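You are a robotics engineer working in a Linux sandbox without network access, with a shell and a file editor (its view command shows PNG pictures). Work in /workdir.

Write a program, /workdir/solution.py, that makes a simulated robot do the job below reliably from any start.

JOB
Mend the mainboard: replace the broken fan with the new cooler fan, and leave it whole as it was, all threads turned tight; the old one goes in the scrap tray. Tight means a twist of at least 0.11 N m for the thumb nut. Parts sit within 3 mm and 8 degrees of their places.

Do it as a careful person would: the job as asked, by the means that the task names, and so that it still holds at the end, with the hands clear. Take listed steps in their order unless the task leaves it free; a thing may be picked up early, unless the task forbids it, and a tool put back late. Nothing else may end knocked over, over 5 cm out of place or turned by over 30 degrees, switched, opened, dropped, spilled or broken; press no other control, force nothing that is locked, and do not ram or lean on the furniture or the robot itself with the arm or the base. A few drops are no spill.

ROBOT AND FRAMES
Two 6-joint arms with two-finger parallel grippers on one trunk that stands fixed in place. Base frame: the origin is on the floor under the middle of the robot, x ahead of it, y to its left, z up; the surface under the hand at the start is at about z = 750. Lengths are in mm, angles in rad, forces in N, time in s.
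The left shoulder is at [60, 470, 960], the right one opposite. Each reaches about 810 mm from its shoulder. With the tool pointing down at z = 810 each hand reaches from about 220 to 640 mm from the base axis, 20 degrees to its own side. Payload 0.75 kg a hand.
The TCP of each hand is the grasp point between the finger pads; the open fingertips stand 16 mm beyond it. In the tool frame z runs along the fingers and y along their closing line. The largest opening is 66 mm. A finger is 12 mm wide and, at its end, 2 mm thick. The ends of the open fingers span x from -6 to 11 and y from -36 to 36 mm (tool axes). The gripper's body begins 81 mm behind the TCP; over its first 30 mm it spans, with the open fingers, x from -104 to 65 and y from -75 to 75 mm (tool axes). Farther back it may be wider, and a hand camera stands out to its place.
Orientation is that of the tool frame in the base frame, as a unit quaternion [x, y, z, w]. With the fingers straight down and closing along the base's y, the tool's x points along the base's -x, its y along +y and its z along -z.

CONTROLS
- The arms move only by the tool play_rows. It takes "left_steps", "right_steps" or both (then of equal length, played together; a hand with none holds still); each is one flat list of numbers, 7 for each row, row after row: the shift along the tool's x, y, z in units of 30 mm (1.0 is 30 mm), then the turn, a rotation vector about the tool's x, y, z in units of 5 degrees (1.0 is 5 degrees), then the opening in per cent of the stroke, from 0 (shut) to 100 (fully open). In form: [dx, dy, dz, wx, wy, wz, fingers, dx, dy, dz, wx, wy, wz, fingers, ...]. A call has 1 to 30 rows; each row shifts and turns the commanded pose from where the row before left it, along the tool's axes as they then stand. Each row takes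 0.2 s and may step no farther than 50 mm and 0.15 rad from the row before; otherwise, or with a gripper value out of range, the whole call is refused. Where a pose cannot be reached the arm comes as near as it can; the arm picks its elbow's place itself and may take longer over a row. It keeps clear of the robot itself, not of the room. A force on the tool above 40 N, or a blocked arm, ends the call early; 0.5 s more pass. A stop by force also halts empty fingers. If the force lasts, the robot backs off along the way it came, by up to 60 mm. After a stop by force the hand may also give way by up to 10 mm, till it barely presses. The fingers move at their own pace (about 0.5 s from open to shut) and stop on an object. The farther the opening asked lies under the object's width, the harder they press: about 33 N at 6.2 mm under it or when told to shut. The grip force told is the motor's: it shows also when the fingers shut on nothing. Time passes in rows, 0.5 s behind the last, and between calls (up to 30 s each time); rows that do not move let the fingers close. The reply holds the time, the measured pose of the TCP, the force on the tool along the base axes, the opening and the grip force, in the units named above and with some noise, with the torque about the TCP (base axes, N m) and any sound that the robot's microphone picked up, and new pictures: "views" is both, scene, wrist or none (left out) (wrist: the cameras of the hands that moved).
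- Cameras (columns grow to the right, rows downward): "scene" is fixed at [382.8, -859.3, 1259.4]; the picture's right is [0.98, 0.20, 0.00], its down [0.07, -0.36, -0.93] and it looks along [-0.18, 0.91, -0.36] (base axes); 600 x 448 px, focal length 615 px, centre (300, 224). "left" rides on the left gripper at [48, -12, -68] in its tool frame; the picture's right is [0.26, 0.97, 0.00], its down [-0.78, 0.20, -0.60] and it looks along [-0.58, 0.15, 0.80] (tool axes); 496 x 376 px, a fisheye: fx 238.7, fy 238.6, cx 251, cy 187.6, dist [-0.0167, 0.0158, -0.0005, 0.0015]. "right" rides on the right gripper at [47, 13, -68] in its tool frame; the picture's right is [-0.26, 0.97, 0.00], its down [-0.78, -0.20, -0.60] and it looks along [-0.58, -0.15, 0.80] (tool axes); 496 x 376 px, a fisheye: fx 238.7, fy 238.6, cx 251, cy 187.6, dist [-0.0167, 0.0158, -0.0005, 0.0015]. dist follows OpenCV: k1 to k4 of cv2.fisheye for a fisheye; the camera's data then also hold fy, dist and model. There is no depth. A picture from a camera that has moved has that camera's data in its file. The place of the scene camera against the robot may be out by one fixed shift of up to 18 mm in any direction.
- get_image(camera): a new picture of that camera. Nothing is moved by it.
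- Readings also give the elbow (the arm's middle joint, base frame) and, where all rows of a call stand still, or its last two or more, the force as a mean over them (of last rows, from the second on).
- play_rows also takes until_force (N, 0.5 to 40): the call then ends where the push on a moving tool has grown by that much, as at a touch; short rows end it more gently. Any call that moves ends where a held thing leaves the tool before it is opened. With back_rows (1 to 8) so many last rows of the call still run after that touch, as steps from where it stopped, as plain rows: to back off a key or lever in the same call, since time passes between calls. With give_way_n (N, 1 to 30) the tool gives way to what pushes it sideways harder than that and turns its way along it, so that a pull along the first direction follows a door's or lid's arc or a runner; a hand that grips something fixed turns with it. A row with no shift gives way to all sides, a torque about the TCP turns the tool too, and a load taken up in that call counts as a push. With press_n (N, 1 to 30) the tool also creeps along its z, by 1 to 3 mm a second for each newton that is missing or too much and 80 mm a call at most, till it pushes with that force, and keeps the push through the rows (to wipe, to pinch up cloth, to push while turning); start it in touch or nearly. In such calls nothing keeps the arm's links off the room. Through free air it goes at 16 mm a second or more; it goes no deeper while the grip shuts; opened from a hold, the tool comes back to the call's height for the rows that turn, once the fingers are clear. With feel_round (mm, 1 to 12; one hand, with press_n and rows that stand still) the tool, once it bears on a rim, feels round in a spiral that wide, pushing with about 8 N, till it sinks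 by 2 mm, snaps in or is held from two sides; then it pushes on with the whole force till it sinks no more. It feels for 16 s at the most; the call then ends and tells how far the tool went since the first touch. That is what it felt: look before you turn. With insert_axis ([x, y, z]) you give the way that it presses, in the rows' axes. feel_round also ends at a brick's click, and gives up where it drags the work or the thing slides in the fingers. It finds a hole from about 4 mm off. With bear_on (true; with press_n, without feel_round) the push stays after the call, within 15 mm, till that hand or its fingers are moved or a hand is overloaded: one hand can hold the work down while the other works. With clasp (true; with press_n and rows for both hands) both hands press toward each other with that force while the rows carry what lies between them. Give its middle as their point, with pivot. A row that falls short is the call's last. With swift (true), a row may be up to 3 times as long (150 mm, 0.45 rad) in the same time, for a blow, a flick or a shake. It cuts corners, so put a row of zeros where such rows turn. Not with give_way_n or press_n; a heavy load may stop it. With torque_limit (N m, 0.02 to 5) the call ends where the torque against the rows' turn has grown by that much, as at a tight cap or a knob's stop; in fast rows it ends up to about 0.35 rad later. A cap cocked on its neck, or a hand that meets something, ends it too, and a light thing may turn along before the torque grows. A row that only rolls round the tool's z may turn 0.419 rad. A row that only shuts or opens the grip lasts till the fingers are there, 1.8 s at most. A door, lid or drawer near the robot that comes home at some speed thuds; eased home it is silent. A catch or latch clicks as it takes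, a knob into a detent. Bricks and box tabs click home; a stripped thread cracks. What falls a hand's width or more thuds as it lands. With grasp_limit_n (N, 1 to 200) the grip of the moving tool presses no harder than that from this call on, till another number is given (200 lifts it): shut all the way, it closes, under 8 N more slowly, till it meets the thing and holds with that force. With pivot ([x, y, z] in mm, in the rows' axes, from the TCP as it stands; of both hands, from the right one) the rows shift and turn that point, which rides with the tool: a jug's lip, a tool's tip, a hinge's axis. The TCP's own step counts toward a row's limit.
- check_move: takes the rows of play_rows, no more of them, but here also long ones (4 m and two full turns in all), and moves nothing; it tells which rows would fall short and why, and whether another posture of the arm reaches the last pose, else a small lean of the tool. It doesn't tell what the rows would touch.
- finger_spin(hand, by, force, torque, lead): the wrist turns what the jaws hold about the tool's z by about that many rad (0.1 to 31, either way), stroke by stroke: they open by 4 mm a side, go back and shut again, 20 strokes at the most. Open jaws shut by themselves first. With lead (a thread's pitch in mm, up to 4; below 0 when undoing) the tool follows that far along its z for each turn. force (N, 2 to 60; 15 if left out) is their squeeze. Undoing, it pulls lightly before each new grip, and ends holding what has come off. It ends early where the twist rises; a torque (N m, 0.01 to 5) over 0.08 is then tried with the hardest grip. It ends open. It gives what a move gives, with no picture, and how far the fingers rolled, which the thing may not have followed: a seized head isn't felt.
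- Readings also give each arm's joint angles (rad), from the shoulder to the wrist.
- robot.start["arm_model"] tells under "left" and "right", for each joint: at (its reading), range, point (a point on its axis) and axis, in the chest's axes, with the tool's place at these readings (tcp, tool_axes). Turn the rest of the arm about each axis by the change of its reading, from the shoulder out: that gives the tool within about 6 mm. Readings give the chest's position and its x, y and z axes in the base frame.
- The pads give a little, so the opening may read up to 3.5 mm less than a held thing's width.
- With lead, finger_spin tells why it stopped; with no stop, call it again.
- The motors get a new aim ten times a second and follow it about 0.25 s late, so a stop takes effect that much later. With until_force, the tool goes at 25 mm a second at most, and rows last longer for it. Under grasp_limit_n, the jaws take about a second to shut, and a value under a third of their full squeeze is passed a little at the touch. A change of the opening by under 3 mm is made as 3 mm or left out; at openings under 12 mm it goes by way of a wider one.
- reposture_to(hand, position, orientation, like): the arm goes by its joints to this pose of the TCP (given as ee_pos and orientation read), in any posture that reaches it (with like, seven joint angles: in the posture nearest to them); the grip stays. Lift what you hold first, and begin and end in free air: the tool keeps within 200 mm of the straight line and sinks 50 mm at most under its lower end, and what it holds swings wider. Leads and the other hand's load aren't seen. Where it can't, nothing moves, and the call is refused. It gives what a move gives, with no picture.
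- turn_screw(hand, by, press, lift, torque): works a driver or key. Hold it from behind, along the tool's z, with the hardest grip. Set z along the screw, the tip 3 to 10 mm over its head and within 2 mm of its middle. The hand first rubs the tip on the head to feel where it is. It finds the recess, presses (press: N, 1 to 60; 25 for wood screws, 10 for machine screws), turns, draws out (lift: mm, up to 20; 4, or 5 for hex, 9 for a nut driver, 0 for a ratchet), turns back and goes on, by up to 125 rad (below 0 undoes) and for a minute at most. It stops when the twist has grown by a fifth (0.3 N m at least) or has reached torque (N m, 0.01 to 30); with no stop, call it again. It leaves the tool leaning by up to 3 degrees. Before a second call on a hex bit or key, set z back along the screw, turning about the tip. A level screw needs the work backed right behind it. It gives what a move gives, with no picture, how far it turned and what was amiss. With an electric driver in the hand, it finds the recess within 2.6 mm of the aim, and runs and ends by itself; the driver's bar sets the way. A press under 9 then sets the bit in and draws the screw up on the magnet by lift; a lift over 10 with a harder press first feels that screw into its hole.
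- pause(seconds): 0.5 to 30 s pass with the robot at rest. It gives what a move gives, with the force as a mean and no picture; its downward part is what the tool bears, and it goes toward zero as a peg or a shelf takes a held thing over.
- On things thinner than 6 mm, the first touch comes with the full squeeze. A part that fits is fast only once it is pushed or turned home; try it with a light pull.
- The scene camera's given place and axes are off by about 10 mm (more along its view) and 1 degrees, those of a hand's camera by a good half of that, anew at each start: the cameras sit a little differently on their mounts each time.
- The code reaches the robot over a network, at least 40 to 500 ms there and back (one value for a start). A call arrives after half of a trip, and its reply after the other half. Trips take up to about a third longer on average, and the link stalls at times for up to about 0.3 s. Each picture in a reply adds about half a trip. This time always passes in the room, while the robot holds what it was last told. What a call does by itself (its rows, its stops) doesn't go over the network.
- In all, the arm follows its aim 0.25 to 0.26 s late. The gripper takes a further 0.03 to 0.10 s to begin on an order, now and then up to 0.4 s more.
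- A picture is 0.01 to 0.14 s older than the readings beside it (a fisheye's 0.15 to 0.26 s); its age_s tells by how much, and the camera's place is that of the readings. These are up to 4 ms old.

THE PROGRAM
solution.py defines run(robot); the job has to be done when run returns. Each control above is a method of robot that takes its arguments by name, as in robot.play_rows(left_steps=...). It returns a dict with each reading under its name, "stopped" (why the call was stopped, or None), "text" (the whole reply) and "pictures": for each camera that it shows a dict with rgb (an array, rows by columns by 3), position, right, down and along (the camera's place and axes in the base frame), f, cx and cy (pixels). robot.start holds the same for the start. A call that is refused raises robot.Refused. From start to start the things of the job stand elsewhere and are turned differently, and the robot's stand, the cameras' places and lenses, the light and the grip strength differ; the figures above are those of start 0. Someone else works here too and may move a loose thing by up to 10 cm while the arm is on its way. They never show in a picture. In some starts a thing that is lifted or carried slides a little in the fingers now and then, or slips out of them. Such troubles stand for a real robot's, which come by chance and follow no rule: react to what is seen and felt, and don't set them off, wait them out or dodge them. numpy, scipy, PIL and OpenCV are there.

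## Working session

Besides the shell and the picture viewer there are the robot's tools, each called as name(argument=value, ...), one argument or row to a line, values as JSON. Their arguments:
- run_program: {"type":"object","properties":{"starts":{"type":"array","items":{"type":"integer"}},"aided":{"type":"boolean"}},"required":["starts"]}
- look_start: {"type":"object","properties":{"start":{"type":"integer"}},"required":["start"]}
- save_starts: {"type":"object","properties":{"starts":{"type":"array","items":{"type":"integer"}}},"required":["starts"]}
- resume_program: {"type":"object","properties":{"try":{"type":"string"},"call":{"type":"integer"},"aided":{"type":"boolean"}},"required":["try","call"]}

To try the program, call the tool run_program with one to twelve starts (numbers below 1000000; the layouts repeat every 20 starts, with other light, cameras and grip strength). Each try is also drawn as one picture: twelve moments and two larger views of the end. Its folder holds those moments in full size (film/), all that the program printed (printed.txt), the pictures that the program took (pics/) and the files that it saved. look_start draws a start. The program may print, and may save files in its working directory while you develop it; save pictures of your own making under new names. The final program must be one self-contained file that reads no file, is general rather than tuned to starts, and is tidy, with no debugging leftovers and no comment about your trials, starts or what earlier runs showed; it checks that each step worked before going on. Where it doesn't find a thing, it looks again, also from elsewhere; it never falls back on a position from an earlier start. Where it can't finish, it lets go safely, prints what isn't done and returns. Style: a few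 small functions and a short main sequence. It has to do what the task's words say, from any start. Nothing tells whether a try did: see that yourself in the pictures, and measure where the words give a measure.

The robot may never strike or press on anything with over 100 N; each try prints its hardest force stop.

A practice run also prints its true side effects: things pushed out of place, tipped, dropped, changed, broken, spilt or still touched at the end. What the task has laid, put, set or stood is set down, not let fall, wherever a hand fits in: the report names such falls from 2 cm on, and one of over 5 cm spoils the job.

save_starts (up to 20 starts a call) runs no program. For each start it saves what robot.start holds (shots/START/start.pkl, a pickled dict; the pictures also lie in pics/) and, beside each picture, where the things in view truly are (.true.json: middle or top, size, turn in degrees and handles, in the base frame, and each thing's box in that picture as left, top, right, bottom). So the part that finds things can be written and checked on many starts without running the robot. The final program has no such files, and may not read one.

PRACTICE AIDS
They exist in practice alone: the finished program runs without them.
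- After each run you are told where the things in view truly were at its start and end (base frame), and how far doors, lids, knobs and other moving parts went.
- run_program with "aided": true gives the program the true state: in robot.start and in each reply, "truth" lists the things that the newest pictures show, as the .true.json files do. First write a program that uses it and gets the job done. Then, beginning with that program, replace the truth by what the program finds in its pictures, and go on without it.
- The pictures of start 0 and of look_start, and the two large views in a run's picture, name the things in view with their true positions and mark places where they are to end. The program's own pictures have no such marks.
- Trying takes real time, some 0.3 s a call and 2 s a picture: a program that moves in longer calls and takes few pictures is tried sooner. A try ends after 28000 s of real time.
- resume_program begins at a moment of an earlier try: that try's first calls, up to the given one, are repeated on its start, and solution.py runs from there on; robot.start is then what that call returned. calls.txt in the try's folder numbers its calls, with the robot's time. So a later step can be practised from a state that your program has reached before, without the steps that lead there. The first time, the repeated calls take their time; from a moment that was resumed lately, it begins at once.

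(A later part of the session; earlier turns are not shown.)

run_program(
  starts=[6,7,8,9,10,11,12,13,14,15,16,17],
  aided=true,
)

```text
start 6: the program ran to its end; ended at 1426 s after 908 calls; force stops 0; side effects: none; picture: runs/020_start6/film.png
truly, at the start (base frame, mm): mainboard middle [381.0, -109.0, 805.0], turned -76.0 degrees; cooler fan middle [427.0, 89.0, 757.0], turned -80.0 degrees; air duct middle [381.0, -109.0, 820.0], turned -76.0 degrees; dust filter middle [381.0, -109.0, 831.0], turned -76.0 degrees; fan grille middle [381.0, -109.0, 840.0], turned -76.0 degrees; brass spacer middle [357.0, -94.0, 849.0], turned -76.0 degrees; brass spacer middle [405.0, -124.0, 849.0], turned -76.0 degrees; thumb nut middle [357.0, -94.0, 860.0], turned -76.0 degrees; thumb nut middle [405.0, -124.0, 860.0], turned -76.0 degrees; broken fan middle [381.0, -109.0, 805.0], turned -76.0 degrees; scrap top [432.0, 186.0, 754.0], turned 82.0 degrees; scrap tray middle [432.0, 186.0, 765.0], turned 82.0 degrees; patch lead middle [603.0, 109.0, 753.0]; hard drive middle [592.0, -85.0, 760.0], turned -89.0 degrees; hard drive middle [593.0, -216.0, 760.0], turned -91.0 degrees; hard drive middle [592.0, -345.0, 760.0], turned -89.0 degrees
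truly, at the end (base frame, mm): mainboard middle [380.0, -112.0, 805.0], turned -77.0 degrees; cooler fan middle [380.0, -112.0, 805.0], turned -77.0 degrees; air duct middle [380.0, -112.0, 820.0], turned -77.0 degrees; dust filter middle [380.0, -112.0, 831.0], turned -77.0 degrees; fan grille middle [380.0, -112.0, 840.0], turned -77.0 degrees; brass spacer middle [356.0, -97.0, 849.0], turned -54.0 degrees; brass spacer middle [404.0, -127.0, 849.0], turned -77.0 degrees; thumb nut middle [356.0, -97.0, 860.0], turned 167.0 degrees; thumb nut middle [404.0, -127.0, 860.0], turned -167.0 degrees; broken fan middle [439.0, 177.0, 761.0], turned -76.0 degrees; cross screwdriver middle [535.0, -505.0, 765.0], turned -86.0 degrees; scrap tray middle [432.0, 186.0, 765.0], turned 83.0 degrees; usb stick middle [600.0, -520.0, 754.0], turned -80.0 degrees; steel parts dish middle [590.0, 285.0, 771.0], turned -90.0 degrees; dock erase button middle [659.0, -525.0, 777.0], slid to -0.0 (shut 0.0, open 2.0); dock test button middle [659.0, -480.0, 777.0], slid to -0.0 (shut 0.0, open 2.0)
truly, parts that move: dock clone button slides from 0 (shut) to 2 (open) mm: -0 at the start, -0 to -0 on the way, -0 at the end; label print button slides from 0 (shut) to 2 (open) mm: -0 at the start, -0 to -0 on the way, -0 at the end; dock erase button slides from 0 (shut) to 2 (open) mm: -0 at the start, -0 to -0 on the way, -0 at the end; dock test button slides from 0 (shut) to 2 (open) mm: -0 at the start, -0 to -0 on the way, -0 at the end
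The fan is replaced and both thumb nuts are tight.

start 7: the program ran to its end; ended at 638 s after 369 calls; force stops 4, the hardest at 42 N; side effects: none; picture: runs/020_start7/film.png
truly, at the start (base frame, mm): mainboard middle [325.0, -176.0, 805.0], turned -83.0 degrees; cooler fan middle [367.0, 8.0, 757.0], turned -79.0 degrees; air duct middle [325.0, -176.0, 820.0], turned -83.0 degrees; dust filter middle [325.0, -176.0, 831.0], turned -83.0 degrees; fan grille middle [325.0, -176.0, 840.0], turned -83.0 degrees; brass spacer middle [303.0, -158.0, 849.0], turned -83.0 degrees; brass spacer middle [348.0, -193.0, 849.0], turned -83.0 degrees; thumb nut middle [303.0, -158.0, 860.0], turned -83.0 degrees; thumb nut middle [348.0, -193.0, 860.0], turned -83.0 degrees; broken fan middle [325.0, -176.0, 805.0], turned -83.0 degrees; scrap top [340.0, 135.0, 754.0], turned -92.0 degrees; scrap tray middle [340.0, 135.0, 765.0], turned -92.0 degrees; hard drive middle [542.0, -445.0, 760.0], turned -89.0 degrees; patch lead middle [552.0, 9.0, 753.0]; hard drive middle [543.0, -316.0, 760.0], turned -91.0 degrees; case screw middle [522.0, 173.0, 768.0], turned 10.0 degrees
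truly, at the end (base frame, mm): mainboard middle [326.0, -176.0, 805.0], turned -83.0 degrees; cooler fan middle [367.0, 8.0, 757.0], turned -79.0 degrees; air duct middle [278.0, -412.0, 757.0], turned -83.0 degrees; dust filter middle [407.0, -320.0, 754.0], turned -83.0 degrees; fan grille middle [363.0, -422.0, 754.0], turned -83.0 degrees; brass spacer middle [369.0, -367.0, 755.0], turned -82.0 degrees; brass spacer middle [321.0, -377.0, 755.0], turned -82.0 degrees; thumb nut middle [298.0, -319.0, 756.0], turned -126.0 degrees; thumb nut middle [337.0, -336.0, 756.0], turned -124.0 degrees; broken fan middle [326.0, -175.0, 805.0], turned -82.0 degrees; scrap top [340.0, 135.0, 754.0], turned -92.0 degrees; cross screwdriver middle [485.0, -605.0, 765.0], turned -86.0 degrees; hard drive middle [542.0, -445.0, 760.0], turned -89.0 degrees; usb stick middle [550.0, -620.0, 754.0], turned -80.0 degrees; case screw middle [550.0, 205.0, 768.0], turned -70.0 degrees; dock clone button middle [609.0, -535.0, 777.0], slid to -0.0 (shut 0.0, open 2.0)
truly, parts that move: dock clone button slides from 0 (shut) to 2 (open) mm: -0 at the start, -0 to -0 on the way, -0 at the end; dock test button slides from 0 (shut) to 2 (open) mm: -0 at the start, -0 to -0 on the way, -0 at the end; label print button slides from 0 (shut) to 2 (open) mm: -0 at the start, -0 to -0 on the way, -0 at the end
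Trying again: stopped in row 5 (left hand): the force on the tool passed its limit at 40 N (the readings are from after the stop); the commanded pose is now the measured one.
Trying again: stopped in row 6 (left hand): the force on the tool passed its limit at 41 N (the readings are from after the stop); the commanded pose is now the measured one.
Trying again: stopped in row 6 (left hand): the force on the tool passed its limit at 42 N (the readings are from after the stop); the commanded pose is now the measured one.
Trying again: stopped in row 7 (left hand): the arm was blocked (hand on something outside); the commanded pose is now the measured one.
Trying again: stopped in row 5 (left hand): the arm was blocked (hand on something outside); the commanded pose is now the measured one.
Trying again: stopped in row 6 (left hand): the arm was blocked (hand on something outside); the commanded pose is now the measured one.
Trying again: stopped in row 6 (left hand): the force on the tool passed its limit at 40 N (the readings are from after the stop); the commanded pose is now the measured one.
Trying again: stopped in row 5 (left hand): the arm was blocked (hand on something outside); the commanded pose is now the measured one.
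Trying again: stopped in row 6 (left hand): the arm was blocked (hand on something outside); the commanded pose is now the measured one.
Trying again: stopped in row 5 (left hand): the arm was blocked (hand on something outside); the commanded pose is now the measured one.
Stopped: too many mishaps with the broken fan. Not done: scrap broken fan, put_on cooler fan, put_on air duct, put_on dust filter, put_on grille, put_on spacer, put_on spacer, put_on thumb nut, put_on thumb nut

start 8: the program ran to its end; ended at 791 s after 340 calls; force stops 0; side effects: none; picture: runs/020_start8/film.png
truly, at the start (base frame, mm): mainboard middle [322.0, -256.0, 805.0], turned -107.0 degrees; cooler fan middle [370.0, 5.0, 757.0], turned -82.0 degrees; air duct middle [322.0, -256.0, 820.0], turned -107.0 degrees; dust filter middle [322.0, -256.0, 831.0], turned -107.0 degrees; fan grille middle [322.0, -256.0, 840.0], turned -107.0 degrees; brass spacer middle [308.0, -231.0, 849.0], turned -107.0 degrees; brass spacer middle [335.0, -281.0, 849.0], turned -107.0 degrees; thumb nut middle [308.0, -231.0, 860.0], turned -107.0 degrees; thumb nut middle [335.0, -281.0, 860.0], turned -107.0 degrees; broken fan middle [322.0, -256.0, 805.0], turned -107.0 degrees; scrap top [352.0, 93.0, 754.0], turned -167.0 degrees; scrap tray middle [352.0, 93.0, 765.0], turned -167.0 degrees; patch lead middle [552.0, 9.0, 753.0]; steel parts dish middle [540.0, 185.0, 771.0], turned -90.0 degrees; hard drive middle [542.0, -445.0, 760.0], turned -89.0 degrees; left patch plug middle [618.0, 10.0, 757.0], turned -90.0 degrees
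truly, at the end (base frame, mm): mainboard middle [322.0, -257.0, 805.0], turned -107.0 degrees; cooler fan middle [370.0, 5.0, 757.0], turned -82.0 degrees; air duct middle [321.0, -257.0, 820.0], turned -107.0 degrees; dust filter middle [321.0, -257.0, 831.0], turned -107.0 degrees; fan grille middle [321.0, -257.0, 840.0], turned -107.0 degrees; brass spacer middle [308.0, -233.0, 849.0], turned -107.0 degrees; brass spacer middle [334.0, -282.0, 849.0], turned -107.0 degrees; thumb nut middle [245.0, -449.0, 756.0], turned -180.0 degrees; thumb nut middle [269.0, -408.0, 756.0], turned -168.0 degrees; broken fan middle [321.0, -257.0, 805.0], turned -107.0 degrees; scrap top [352.0, 93.0, 754.0], turned -167.0 degrees; cross screwdriver middle [485.0, -605.0, 765.0], turned -86.0 degrees; hard drive middle [542.0, -445.0, 760.0], turned -89.0 degrees; hard drive middle [543.0, -316.0, 760.0], turned -91.0 degrees; dock clone button middle [609.0, -535.0, 777.0], slid to -0.0 (shut 0.0, open 2.0); dock test button middle [609.0, -580.0, 777.0], slid to -0.0 (shut 0.0, open 2.0)
truly, parts that move: label print button slides from 0 (shut) to 2 (open) mm: -0 at the start, -0 to -0 on the way, -0 at the end; dock clone button slides from 0 (shut) to 2 (open) mm: -0 at the start, -0 to -0 on the way, -0 at the end; dock test button slides from 0 (shut) to 2 (open) mm: -0 at the start, -0 to -0 on the way, -0 at the end
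Trying again: something is in the right hand's way.
Trying again: something is in the right hand's way.
Trying again: something is in the right hand's way.
Trying again: something is in the right hand's way.
Trying again: something is in the right hand's way.
Trying again: something is in the right hand's way.
Trying again: something is in the right hand's way.
Trying again: something is in the right hand's way.
Trying again: something is in the right hand's way.
Trying again: something is in the right hand's way.
Stopped: too many mishaps with the spacer. Not done: lay_aside spacer, lay_aside spacer, lay_aside grille, lay_aside dust filter, lay_aside air duct, scrap broken fan, put_on cooler fan, put_on air duct, put_on dust filter, put_on grille, put_on spacer, put_on spacer, put_on thumb nut, put_on thumb nut

start 9: the program ran to its end; ended at 1941 s after 1066 calls; force stops 0; side effects: none; picture: runs/020_start9/film.png
truly, at the start (base frame, mm): mainboard middle [385.0, -126.0, 805.0], turned -96.0 degrees; cooler fan middle [420.0, 58.0, 757.0], turned -85.0 degrees; air duct middle [385.0, -126.0, 820.0], turned -96.0 degrees; dust filter middle [385.0, -126.0, 831.0], turned -96.0 degrees; fan grille middle [385.0, -126.0, 840.0], turned -96.0 degrees; brass spacer middle [367.0, -104.0, 849.0], turned -96.0 degrees; brass spacer middle [403.0, -148.0, 849.0], turned -96.0 degrees; thumb nut middle [367.0, -104.0, 860.0], turned -96.0 degrees; thumb nut middle [403.0, -148.0, 860.0], turned -96.0 degrees; broken fan middle [385.0, -126.0, 805.0], turned -96.0 degrees; scrap top [390.0, 235.0, 754.0], turned -92.0 degrees; scrap tray middle [390.0, 235.0, 765.0], turned -92.0 degrees; hard drive middle [593.0, -216.0, 760.0],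 turned -91.0 degrees; hard drive middle [592.0, -345.0, 760.0], turned -89.0 degrees; patch lead middle [603.0, 109.0, 753.0]
truly, at the end (base frame, mm): mainboard middle [383.0, -126.0, 805.0], turned -96.0 degrees; cooler fan middle [384.0, -126.0, 805.0], turned -96.0 degrees; air duct middle [384.0, -126.0, 820.0], turned -96.0 degrees; dust filter middle [384.0, -125.0, 831.0], turned -96.0 degrees; fan grille middle [384.0, -125.0, 840.0], turned -96.0 degrees; brass spacer middle [366.0, -104.0, 849.0], turned -97.0 degrees; brass spacer middle [401.0, -148.0, 849.0], turned -96.0 degrees; thumb nut middle [366.0, -104.0, 860.0], turned 106.0 degrees; thumb nut middle [401.0, -148.0, 860.0], turned 119.0 degrees; broken fan middle [395.0, 231.0, 761.0], turned -96.0 degrees; scrap top [390.0, 235.0, 754.0], turned -92.0 degrees; scrap tray middle [390.0, 235.0, 765.0], turned -92.0 degrees; cross screwdriver middle [535.0, -505.0, 765.0], turned -86.0 degrees; case screw middle [600.0, 305.0, 768.0], turned -70.0 degrees; usb stick middle [600.0, -520.0, 754.0], turned -80.0 degrees; steel parts dish middle [590.0, 285.0, 771.0], turned -90.0 degrees
truly, parts that move: dock clone button slides from 0 (shut) to 2 (open) mm: -0 at the start, -0 to -0 on the way, -0 at the end; label print button slides from 0 (shut) to 2 (open) mm: -0 at the start, -0 to -0 on the way, -0 at the end
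Trying again: the thumb nut is not where it was.
The fan is replaced and both thumb nuts are tight.

start 10: the program ran to its end; ended at 1440 s after 930 calls; force stops 0; side effects: none; picture: runs/020_start10/film.png
truly, at the start (base frame, mm): mainboard middle [450.0, -266.0, 805.0], turned -88.0 degrees; cooler fan middle [504.0, -41.0, 757.0], turned -83.0 degrees; air duct middle [450.0, -266.0, 820.0], turned -88.0 degrees; dust filter middle [450.0, -266.0, 831.0], turned -88.0 degrees; fan grille middle [450.0, -266.0, 840.0], turned -88.0 degrees; brass spacer middle [429.0, -247.0, 849.0], turned -88.0 degrees; brass spacer middle [471.0, -285.0, 849.0], turned -88.0 degrees; thumb nut middle [429.0, -247.0, 860.0], turned -88.0 degrees; thumb nut middle [471.0, -285.0, 860.0], turned -88.0 degrees; broken fan middle [450.0, -266.0, 805.0], turned -88.0 degrees; scrap top [440.0, 135.0, 754.0], turned -92.0 degrees; scrap tray middle [440.0, 135.0, 765.0], turned -92.0 degrees; patch lead middle [652.0, 9.0, 753.0]
truly, at the end (base frame, mm): mainboard middle [448.0, -268.0, 805.0], turned -89.0 degrees; cooler fan middle [448.0, -268.0, 805.0], turned -88.0 degrees; air duct middle [448.0, -268.0, 820.0], turned -88.0 degrees; dust filter middle [448.0, -268.0, 831.0], turned -88.0 degrees; fan grille middle [448.0, -268.0, 840.0], turned -88.0 degrees; brass spacer middle [428.0, -249.0, 849.0], turned -89.0 degrees; brass spacer middle [469.0, -288.0, 849.0], turned -64.0 degrees; thumb nut middle [427.0, -248.0, 860.0], turned 81.0 degrees; thumb nut middle [468.0, -287.0, 860.0], turned -137.0 degrees; broken fan middle [439.0, 128.0, 761.0], turned -87.0 degrees; scrap top [440.0, 135.0, 754.0], turned -92.0 degrees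; cross screwdriver middle [585.0, -605.0, 765.0], turned -86.0 degrees; scrap tray middle [440.0, 135.0, 765.0], turned -92.0 degrees; hard drive middle [642.0, -445.0, 760.0], turned -89.0 degrees; usb stick middle [650.0, -620.0, 754.0], turned -80.0 degrees; hard drive middle [643.0, -316.0, 760.0], turned -91.0 degrees
truly, parts that move: dock clone button slides from 0 (shut) to 2 (open) mm: -0 at the start, -0 to -0 on the way, -0 at the end; label print button slides from 0 (shut) to 2 (open) mm: -0 at the start, -0 to -0 on the way, -0 at the end; dock test button slides from 0 (shut) to 2 (open) mm: -0 at the start, -0 to -0 on the way, -0 at the end; dock erase button slides from 0 (shut) to 2 (open) mm: -0 at the start, -0 to -0 on the way, -0 at the end
The fan is replaced and both thumb nuts are tight.

start 11: the program ran to its end; ended at 1629 s after 1017 calls; force stops 1, the hardest at 40 N; side effects: none; picture: runs/020_start11/film.png
truly, at the start (base frame, mm): mainboard middle [328.0, -119.0, 805.0], turned -81.0 degrees; cooler fan middle [363.0, 71.0, 757.0], turned -81.0 degrees; air duct middle [328.0, -119.0, 820.0], turned -81.0 degrees; dust filter middle [328.0, -119.0, 831.0], turned -81.0 degrees; fan grille middle [328.0, -119.0, 840.0], turned -81.0 degrees; brass spacer middle [305.0, -103.0, 849.0], turned -81.0 degrees; brass spacer middle [351.0, -136.0, 849.0], turned -81.0 degrees; thumb nut middle [305.0, -103.0, 860.0], turned -81.0 degrees; thumb nut middle [351.0, -136.0, 860.0], turned -81.0 degrees; broken fan middle [328.0, -119.0, 805.0], turned -81.0 degrees; scrap top [340.0, 185.0, 754.0], turned -92.0 degrees; scrap tray middle [340.0, 185.0, 765.0], turned -92.0 degrees; patch lead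 middle [553.0, 59.0, 753.0]; steel parts dish middle [540.0, 235.0, 771.0], turned -90.0 degrees; left patch plug middle [618.0, 60.0, 757.0], turned -90.0 degrees; hard drive middle [542.0, -135.0, 760.0], turned -89.0 degrees
truly, at the end (base frame, mm): mainboard middle [327.0, -120.0, 805.0], turned -80.0 degrees; cooler fan middle [327.0, -121.0, 805.0], turned -80.0 degrees; air duct middle [327.0, -121.0, 820.0], turned -80.0 degrees; dust filter middle [327.0, -120.0, 831.0], turned -80.0 degrees; fan grille middle [327.0, -120.0, 840.0], turned -80.0 degrees; brass spacer middle [304.0, -104.0, 849.0], turned -80.0 degrees; brass spacer middle [350.0, -136.0, 849.0], turned -80.0 degrees; thumb nut middle [303.0, -104.0, 860.0], turned 123.0 degrees; thumb nut middle [350.0, -137.0, 860.0], turned -169.0 degrees; broken fan middle [343.0, 179.0, 761.0], turned -80.0 degrees; scrap top [340.0, 185.0, 754.0], turned -92.0 degrees; cross screwdriver middle [485.0, -555.0, 765.0], turned -86.0 degrees; scrap tray middle [340.0, 185.0, 765.0], turned -92.0 degrees; hard drive middle [542.0, -395.0, 760.0], turned -89.0 degrees; usb stick middle [550.0, -570.0, 754.0], turned -80.0 degrees; case screw middle [550.0, 255.0, 768.0], turned -70.0 degrees
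truly, parts that move: dock clone button slides from 0 (shut) to 2 (open) mm: -0 at the start, -0 to -0 on the way, -0 at the end; dock test button slides from 0 (shut) to 2 (open) mm: -0 at the start, -0 to -0 on the way, -0 at the end; label print button slides from 0 (shut) to 2 (open) mm: -0 at the start, -0 to -0 on the way, -0 at the end
Trying again: stopped in row 4 (right hand): the force on the tool passed its limit at 40 N (the readings are from after the stop); the commanded pose is now the measured one.
Trying again: stopped in row 4 (right hand): the held thing left the tool; the commanded pose is now the measured one.
The fan is replaced and both thumb nuts are tight.

start 12: the program ran to its end; ended at 1378 s after 891 calls; force stops 0; side effects: none; picture: runs/020_start12/film.png
truly, at the start (base frame, mm): mainboard middle [381.0, -184.0, 805.0], turned -89.0 degrees; cooler fan middle [404.0, 54.0, 757.0], turned -79.0 degrees; air duct middle [381.0, -184.0, 820.0], turned -89.0 degrees; dust filter middle [381.0, -184.0, 831.0], turned -89.0 degrees; fan grille middle [381.0, -184.0, 840.0], turned -89.0 degrees; brass spacer middle [361.0, -164.0, 849.0], turned -89.0 degrees; brass spacer middle [402.0, -203.0, 849.0], turned -89.0 degrees; thumb nut middle [361.0, -164.0, 860.0], turned -89.0 degrees; thumb nut middle [402.0, -203.0, 860.0], turned -89.0 degrees; broken fan middle [381.0, -184.0, 805.0], turned -89.0 degrees; scrap top [390.0, 185.0, 754.0], turned -92.0 degrees; scrap tray middle [390.0, 185.0, 765.0], turned -92.0 degrees; patch lead middle [603.0, 59.0, 753.0]; hard drive middle [592.0, -135.0, 760.0], turned -89.0 degrees; hard drive middle [593.0, -266.0, 760.0], turned -91.0 degrees
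truly, at the end (base frame, mm): mainboard middle [382.0, -185.0, 805.0], turned -89.0 degrees; cooler fan middle [381.0, -185.0, 805.0], turned -89.0 degrees; air duct middle [382.0, -184.0, 820.0], turned -89.0 degrees; dust filter middle [381.0, -185.0, 831.0], turned -89.0 degrees; fan grille middle [382.0, -185.0, 840.0], turned -89.0 degrees; brass spacer middle [361.0, -165.0, 849.0], turned -66.0 degrees; brass spacer middle [402.0, -205.0, 849.0], turned -89.0 degrees; thumb nut middle [361.0, -165.0, 860.0], turned 63.0 degrees; thumb nut middle [402.0, -205.0, 860.0], turned 164.0 degrees; broken fan middle [392.0, 182.0, 761.0], turned -90.0 degrees; scrap top [390.0, 185.0, 754.0], turned -92.0 degrees; cross screwdriver middle [535.0, -555.0, 765.0], turned -86.0 degrees; scrap tray middle [390.0, 185.0, 765.0], turned -92.0 degrees; usb stick middle [600.0, -570.0, 754.0], turned -80.0 degrees; case screw middle [572.0, 223.0, 768.0], turned 10.0 degrees; steel parts dish middle [590.0, 235.0, 771.0], turned -90.0 degrees
truly, parts that move: label print button slides from 0 (shut) to 2 (open) mm: -0 at the start, -0 to -0 on the way, -0 at the end; dock clone button slides from 0 (shut) to 2 (open) mm: -0 at the start, -0 to -0 on the way, -0 at the end; dock test button slides from 0 (shut) to 2 (open) mm: -0 at the start, -0 to -0 on the way, -0 at the end; dock erase button slides from 0 (shut) to 2 (open) mm: -0 at the start, -0 to -0 on the way, -0 at the end
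The fan is replaced and both thumb nuts are tight.

start 13: the program ran to its end; ended at 1638 s after 1012 calls; force stops 0; side effects: none; picture: runs/020_start13/film.png
truly, at the start (base frame, mm): mainboard middle [374.0, -131.0, 805.0], turned -89.0 degrees; cooler fan middle [415.0, 64.0, 757.0], turned -78.0 degrees; air duct middle [374.0, -131.0, 820.0], turned -89.0 degrees; dust filter middle [374.0, -131.0, 831.0], turned -89.0 degrees; fan grille middle [374.0, -131.0, 840.0], turned -89.0 degrees; brass spacer middle [354.0, -111.0, 849.0], turned -89.0 degrees; brass spacer middle [394.0, -151.0, 849.0], turned -89.0 degrees; thumb nut middle [354.0, -111.0, 860.0], turned -89.0 degrees; thumb nut middle [394.0, -151.0, 860.0], turned -89.0 degrees; broken fan middle [374.0, -131.0, 805.0], turned -89.0 degrees; scrap top [390.0, 235.0, 754.0], turned -92.0 degrees; scrap tray middle [390.0, 235.0, 765.0], turned -92.0 degrees; hard drive middle [593.0, -216.0, 760.0], turned -91.0 degrees; hard drive middle [592.0, -345.0, 760.0], turned -89.0 degrees; patch lead middle [602.0, 109.0, 753.0]; hard drive middle [592.0, -85.0, 760.0], turned -88.0 degrees
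truly, at the end (base frame, mm): mainboard middle [372.0, -133.0, 805.0], turned -90.0 degrees; cooler fan middle [373.0, -133.0, 805.0], turned -90.0 degrees; air duct middle [372.0, -133.0, 820.0], turned -90.0 degrees; dust filter middle [372.0, -132.0, 831.0], turned -90.0 degrees; fan grille middle [372.0, -133.0, 840.0], turned -90.0 degrees; brass spacer middle [352.0, -113.0, 849.0], turned -84.0 degrees; brass spacer middle [392.0, -153.0, 849.0], turned -88.0 degrees; thumb nut middle [352.0, -113.0, 860.0], turned 165.0 degrees; thumb nut middle [392.0, -153.0, 860.0], turned 117.0 degrees; broken fan middle [397.0, 230.0, 761.0], turned -91.0 degrees; scrap top [390.0, 235.0, 754.0], turned -92.0 degrees; scrap tray middle [390.0, 235.0, 765.0], turned -92.0 degrees; cross screwdriver middle [535.0, -505.0, 765.0], turned -86.0 degrees; usb stick middle [600.0, -520.0, 754.0], turned -80.0 degrees; case screw middle [572.0, 273.0, 768.0], turned 10.0 degrees; case screw middle [600.0, 305.0, 768.0], turned -70.0 degrees
truly, parts that move: dock clone button slides from 0 (shut) to 2 (open) mm: -0 at the start, -0 to -0 on the way, -0 at the end; dock test button slides from 0 (shut) to 2 (open) mm: -0 at the start, -0 to -0 on the way, -0 at the end; dock erase button slides from 0 (shut) to 2 (open) mm: -0 at the start, -0 to -0 on the way, -0 at the end; label print button slides from 0 (shut) to 2 (open) mm: -0 at the start, -0 to -0 on the way, -0 at the end
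The fan is replaced and both thumb nuts are tight.

start 14: the program ran to its end; ended at 1710 s after 976 calls; force stops 0; side effects: none; picture: runs/020_start14/film.png
truly, at the start (base frame, mm): mainboard middle [331.0, -149.0, 805.0], turned -103.0 degrees; cooler fan middle [370.0, 155.0, 757.0], turned -82.0 degrees; air duct middle [331.0, -149.0, 820.0], turned -103.0 degrees; dust filter middle [331.0, -149.0, 831.0], turned -103.0 degrees; fan grille middle [331.0, -149.0, 840.0], turned -103.0 degrees; brass spacer middle [316.0, -125.0, 849.0], turned -103.0 degrees; brass spacer middle [346.0, -173.0, 849.0], turned -103.0 degrees; thumb nut middle [316.0, -125.0, 860.0], turned -103.0 degrees; thumb nut middle [346.0, -173.0, 860.0], turned -103.0 degrees; broken fan middle [331.0, -149.0, 805.0], turned -103.0 degrees; scrap top [345.0, 249.0, 754.0], turned -172.0 degrees; hard drive middle [542.0, -35.0, 760.0], turned -88.0 degrees; scrap tray middle [345.0, 249.0, 765.0], turned -172.0 degrees; patch lead middle [552.0, 159.0, 753.0]; hard drive middle [543.0, -166.0, 760.0], turned -91.0 degrees; right patch plug middle [618.0, 60.0, 757.0], turned -90.0 degrees
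truly, at the end (base frame, mm): mainboard middle [330.0, -149.0, 805.0], turned -103.0 degrees; cooler fan middle [330.0, -149.0, 805.0], turned -103.0 degrees; air duct middle [330.0, -149.0, 820.0], turned -103.0 degrees; dust filter middle [330.0, -149.0, 831.0], turned -103.0 degrees; fan grille middle [330.0, -149.0, 840.0], turned -103.0 degrees; brass spacer middle [314.0, -125.0, 849.0], turned -103.0 degrees; brass spacer middle [345.0, -172.0, 849.0], turned -103.0 degrees; thumb nut middle [315.0, -125.0, 860.0], turned 103.0 degrees; thumb nut middle [345.0, -173.0, 860.0], turned 108.0 degrees; broken fan middle [342.0, 247.0, 761.0], turned -102.0 degrees; cross screwdriver middle [485.0, -455.0, 765.0], turned -86.0 degrees; scrap tray middle [345.0, 249.0, 765.0], turned -172.0 degrees; usb stick middle [550.0, -470.0, 754.0], turned -80.0 degrees; steel parts dish middle [540.0, 335.0, 771.0], turned -90.0 degrees; memory module middle [490.0, -669.0, 752.0], turned 2.0 degrees; dock erase button middle [609.0, -475.0, 777.0], slid to -0.0 (shut 0.0, open 2.0)
truly, parts that move: dock erase button slides from 0 (shut) to 2 (open) mm: -0 at the start, -0 to -0 on the way, -0 at the end; dock test button slides from 0 (shut) to 2 (open) mm: -0 at the start, -0 to -0 on the way, -0 at the end; dock clone button slides from 0 (shut) to 2 (open) mm: -0 at the start, -0 to -0 on the way, -0 at the end; label print button slides from 0 (shut) to 2 (open) mm: -0 at the start, -0 to -0 on the way, -0 at the end
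Trying again: the thumb nut is not where it was.
The fan is replaced and both thumb nuts are tight.

start 15: the program ran to its end; ended at 141 s after 47 calls; force stops 0; side effects: none; picture: runs/020_start15/film.png
truly, at the start (base frame, mm): mainboard middle [297.0, -286.0, 805.0], turned -87.0 degrees; cooler fan middle [372.0, -90.0, 757.0], turned -89.0 degrees; air duct middle [297.0, -286.0, 820.0], turned -87.0 degrees; dust filter middle [297.0, -286.0, 831.0], turned -87.0 degrees; fan grille middle [297.0, -286.0, 840.0], turned -87.0 degrees; brass spacer middle [276.0, -267.0, 849.0], turned -87.0 degrees; brass spacer middle [319.0, -305.0, 849.0], turned -87.0 degrees; thumb nut middle [276.0, -267.0, 860.0], turned -87.0 degrees; thumb nut middle [319.0, -305.0, 860.0], turned -87.0 degrees; broken fan middle [297.0, -286.0, 805.0], turned -87.0 degrees; scrap top [314.0, 104.0, 754.0], turned -2.0 degrees; scrap tray middle [314.0, 104.0, 765.0], turned -2.0 degrees; patch lead middle [502.0, 9.0, 753.0]; hard drive middle [493.0, -316.0, 760.0], turned -91.0 degrees; hard drive middle [492.0, -185.0, 760.0], turned -88.0 degrees; case screw middle [472.0, 173.0, 768.0], turned 10.0 degrees
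truly, at the end (base frame, mm): mainboard middle [297.0, -286.0, 805.0], turned -87.0 degrees; cooler fan middle [372.0, -90.0, 757.0], turned -89.0 degrees; air duct middle [297.0, -286.0, 820.0], turned -87.0 degrees; dust filter middle [297.0, -286.0, 831.0], turned -87.0 degrees; fan grille middle [297.0, -286.0, 840.0], turned -87.0 degrees; brass spacer middle [276.0, -267.0, 849.0], turned -87.0 degrees; brass spacer middle [319.0, -305.0, 849.0], turned -87.0 degrees; thumb nut middle [276.0, -267.0, 860.0], turned -87.0 degrees; thumb nut middle [319.0, -305.0, 860.0], turned -87.0 degrees; broken fan middle [297.0, -286.0, 805.0], turned -87.0 degrees; scrap top [314.0, 104.0, 754.0], turned -2.0 degrees; cross screwdriver middle [435.0, -605.0, 765.0], turned -86.0 degrees; hard drive middle [492.0, -445.0, 760.0], turned -89.0 degrees; case screw middle [500.0, 205.0, 768.0], turned -70.0 degrees; case screw middle [472.0, 173.0, 768.0], turned 10.0 degrees; steel parts dish middle [490.0, 185.0, 771.0], turned -90.0 degrees
truly, parts that move: dock clone button slides from 0 (shut) to 2 (open) mm: -0 at the start, -0 to -0 on the way, -0 at the end; dock test button slides from 0 (shut) to 2 (open) mm: -0 at the start, -0 to -0 on the way, -0 at the end; dock erase button slides from 0 (shut) to 2 (open) mm: -0 at the start, -0 to -0 on the way, -0 at the end
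Stopped: stopped in row 13 (left hand): the arm was blocked; the commanded pose is now the measured one. Not done: lay_aside thumb nut, lay_aside thumb nut, lay_aside spacer, lay_aside spacer, lay_aside grille, lay_aside dust filter, lay_aside air duct, scrap broken fan, put_on cooler fan, put_on air duct, put_on dust filter, put_on grille, put_on spacer, put_on spacer, put_on thumb nut, put_on thumb nut
While clearing the hands: stopped in row 3 (left hand): the arm was blocked; the commanded pose is now the measured one.

start 16: the program ran to its end; ended at 1781 s after 1000 calls; force stops 0; side effects: none; picture: runs/020_start16/film.png
truly, at the start (base frame, mm): mainboard middle [340.0, -144.0, 805.0], turned -102.0 degrees; cooler fan middle [370.0, 105.0, 757.0], turned -82.0 degrees; air duct middle [340.0, -144.0, 820.0], turned -102.0 degrees; dust filter middle [340.0, -144.0, 831.0], turned -102.0 degrees; fan grille middle [340.0, -144.0, 840.0], turned -102.0 degrees; brass spacer middle [325.0, -120.0, 849.0], turned -102.0 degrees; brass spacer middle [355.0, -168.0, 849.0], turned -102.0 degrees; thumb nut middle [325.0, -120.0, 860.0], turned -102.0 degrees; thumb nut middle [355.0, -168.0, 860.0], turned -102.0 degrees; broken fan middle [340.0, -144.0, 805.0], turned -102.0 degrees; scrap top [345.0, 217.0, 754.0], turned -49.0 degrees; scrap tray middle [345.0, 217.0, 765.0], turned -49.0 degrees; hard drive middle [543.0, -216.0, 760.0], turned -91.0 degrees; patch lead middle [552.0, 109.0, 753.0]; hard drive middle [542.0, -345.0, 760.0], turned -89.0 degrees; hard drive middle [542.0, -85.0, 760.0], turned -88.0 degrees
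truly, at the end (base frame, mm): mainboard middle [338.0, -145.0, 805.0], turned -102.0 degrees; cooler fan middle [338.0, -146.0, 805.0], turned -102.0 degrees; air duct middle [339.0, -145.0, 820.0], turned -101.0 degrees; dust filter middle [339.0, -145.0, 831.0], turned -101.0 degrees; fan grille middle [338.0, -146.0, 840.0], turned -101.0 degrees; brass spacer middle [323.0, -122.0, 849.0], turned -101.0 degrees; brass spacer middle [354.0, -169.0, 849.0], turned -101.0 degrees; thumb nut middle [354.0, -169.0, 860.0], turned 51.0 degrees; broken fan middle [347.0, 220.0, 761.0], turned -102.0 degrees; scrap top [345.0, 217.0, 754.0], turned -49.0 degrees; cross screwdriver middle [485.0, -505.0, 765.0], turned -86.0 degrees; scrap tray middle [345.0, 217.0, 765.0], turned -49.0 degrees; usb stick middle [550.0, -520.0, 754.0], turned -80.0 degrees; case screw middle [522.0, 273.0, 768.0], turned 10.0 degrees; case screw middle [550.0, 305.0, 768.0], turned -70.0 degrees; steel parts dish middle [540.0, 285.0, 771.0], turned -90.0 degrees
truly, parts that move: dock test button slides from 0 (shut) to 2 (open) mm: -0 at the start, -0 to -0 on the way, -0 at the end; dock clone button slides from 0 (shut) to 2 (open) mm: -0 at the start, -0 to -0 on the way, -0 at the end
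The fan is replaced and both thumb nuts are tight.

start 17: the program ran to its end; ended at 1576 s after 954 calls; force stops 1, the hardest at 40 N; side effects: none; picture: runs/020_start17/film.png
truly, at the start (base frame, mm): mainboard middle [346.0, -263.0, 805.0], turned -84.0 degrees; cooler fan middle [390.0, -45.0, 757.0], turned -86.0 degrees; air duct middle [346.0, -263.0, 820.0], turned -84.0 degrees; dust filter middle [346.0, -263.0, 831.0], turned -84.0 degrees; fan grille middle [346.0, -263.0, 840.0], turned -84.0 degrees; brass spacer middle [324.0, -246.0, 849.0], turned -84.0 degrees; brass spacer middle [368.0, -281.0, 849.0], turned -84.0 degrees; thumb nut middle [324.0, -246.0, 860.0], turned -84.0 degrees; thumb nut middle [368.0, -281.0, 860.0], turned -84.0 degrees; broken fan middle [346.0, -263.0, 805.0], turned -84.0 degrees; scrap top [340.0, 135.0, 754.0], turned -92.0 degrees; scrap tray middle [340.0, 135.0, 765.0], turned -92.0 degrees; patch lead middle [552.0, 9.0, 753.0]; hard drive middle [542.0, -185.0, 760.0], turned -89.0 degrees; case screw middle [522.0, 173.0, 768.0], turned 10.0 degrees; steel parts dish middle [540.0, 185.0, 771.0], turned -90.0 degrees
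truly, at the end (base frame, mm): mainboard middle [348.0, -257.0, 805.0], turned -86.0 degrees; cooler fan middle [348.0, -256.0, 805.0], turned -86.0 degrees; air duct middle [348.0, -257.0, 820.0], turned -87.0 degrees; dust filter middle [348.0, -256.0, 831.0], turned -87.0 degrees; fan grille middle [348.0, -256.0, 840.0], turned -87.0 degrees; brass spacer middle [326.0, -237.0, 849.0], turned -87.0 degrees; brass spacer middle [369.0, -275.0, 849.0], turned -87.0 degrees; thumb nut middle [326.0, -238.0, 860.0], turned 167.0 degrees; thumb nut middle [369.0, -275.0, 860.0], turned 164.0 degrees; broken fan middle [342.0, 128.0, 761.0], turned -85.0 degrees; scrap top [340.0, 135.0, 754.0], turned -92.0 degrees; cross screwdriver middle [485.0, -605.0, 765.0], turned -86.0 degrees; hard drive middle [542.0, -445.0, 760.0], turned -89.0 degrees; scrap tray middle [340.0, 135.0, 765.0], turned -92.0 degrees; usb stick middle [550.0, -620.0, 754.0], turned -80.0 degrees; dock clone button middle [609.0, -535.0, 777.0], slid to -0.0 (shut 0.0, open 2.0)
truly, parts that move: dock clone button slides from 0 (shut) to 2 (open) mm: -0 at the start, -0 to -0 on the way, -0 at the end; label print button slides from 0 (shut) to 2 (open) mm: -0 at the start, -0 to -0 on the way, -0 at the end; dock test button slides from 0 (shut) to 2 (open) mm: -0 at the start, -0 to -0 on the way, -0 at the end; dock erase button slides from 0 (shut) to 2 (open) mm: -0 at the start, -0 to -0 on the way, -0 at the end
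Trying again: stopped in row 4 (right hand): the held thing left the tool; the commanded pose is now the measured one.
Trying again: stopped in row 3 (right hand): the force on the tool passed its limit at 40 N (the readings are from after the stop); the commanded pose is now the measured one.
Trying again: stopped in row 4 (right hand): the held thing left the tool; the commanded pose is now the measured one.
Trying again: stopped in row 3 (right hand): the held thing left the tool; the commanded pose is now the measured one.
The fan is replaced and both thumb nuts are tight.
```

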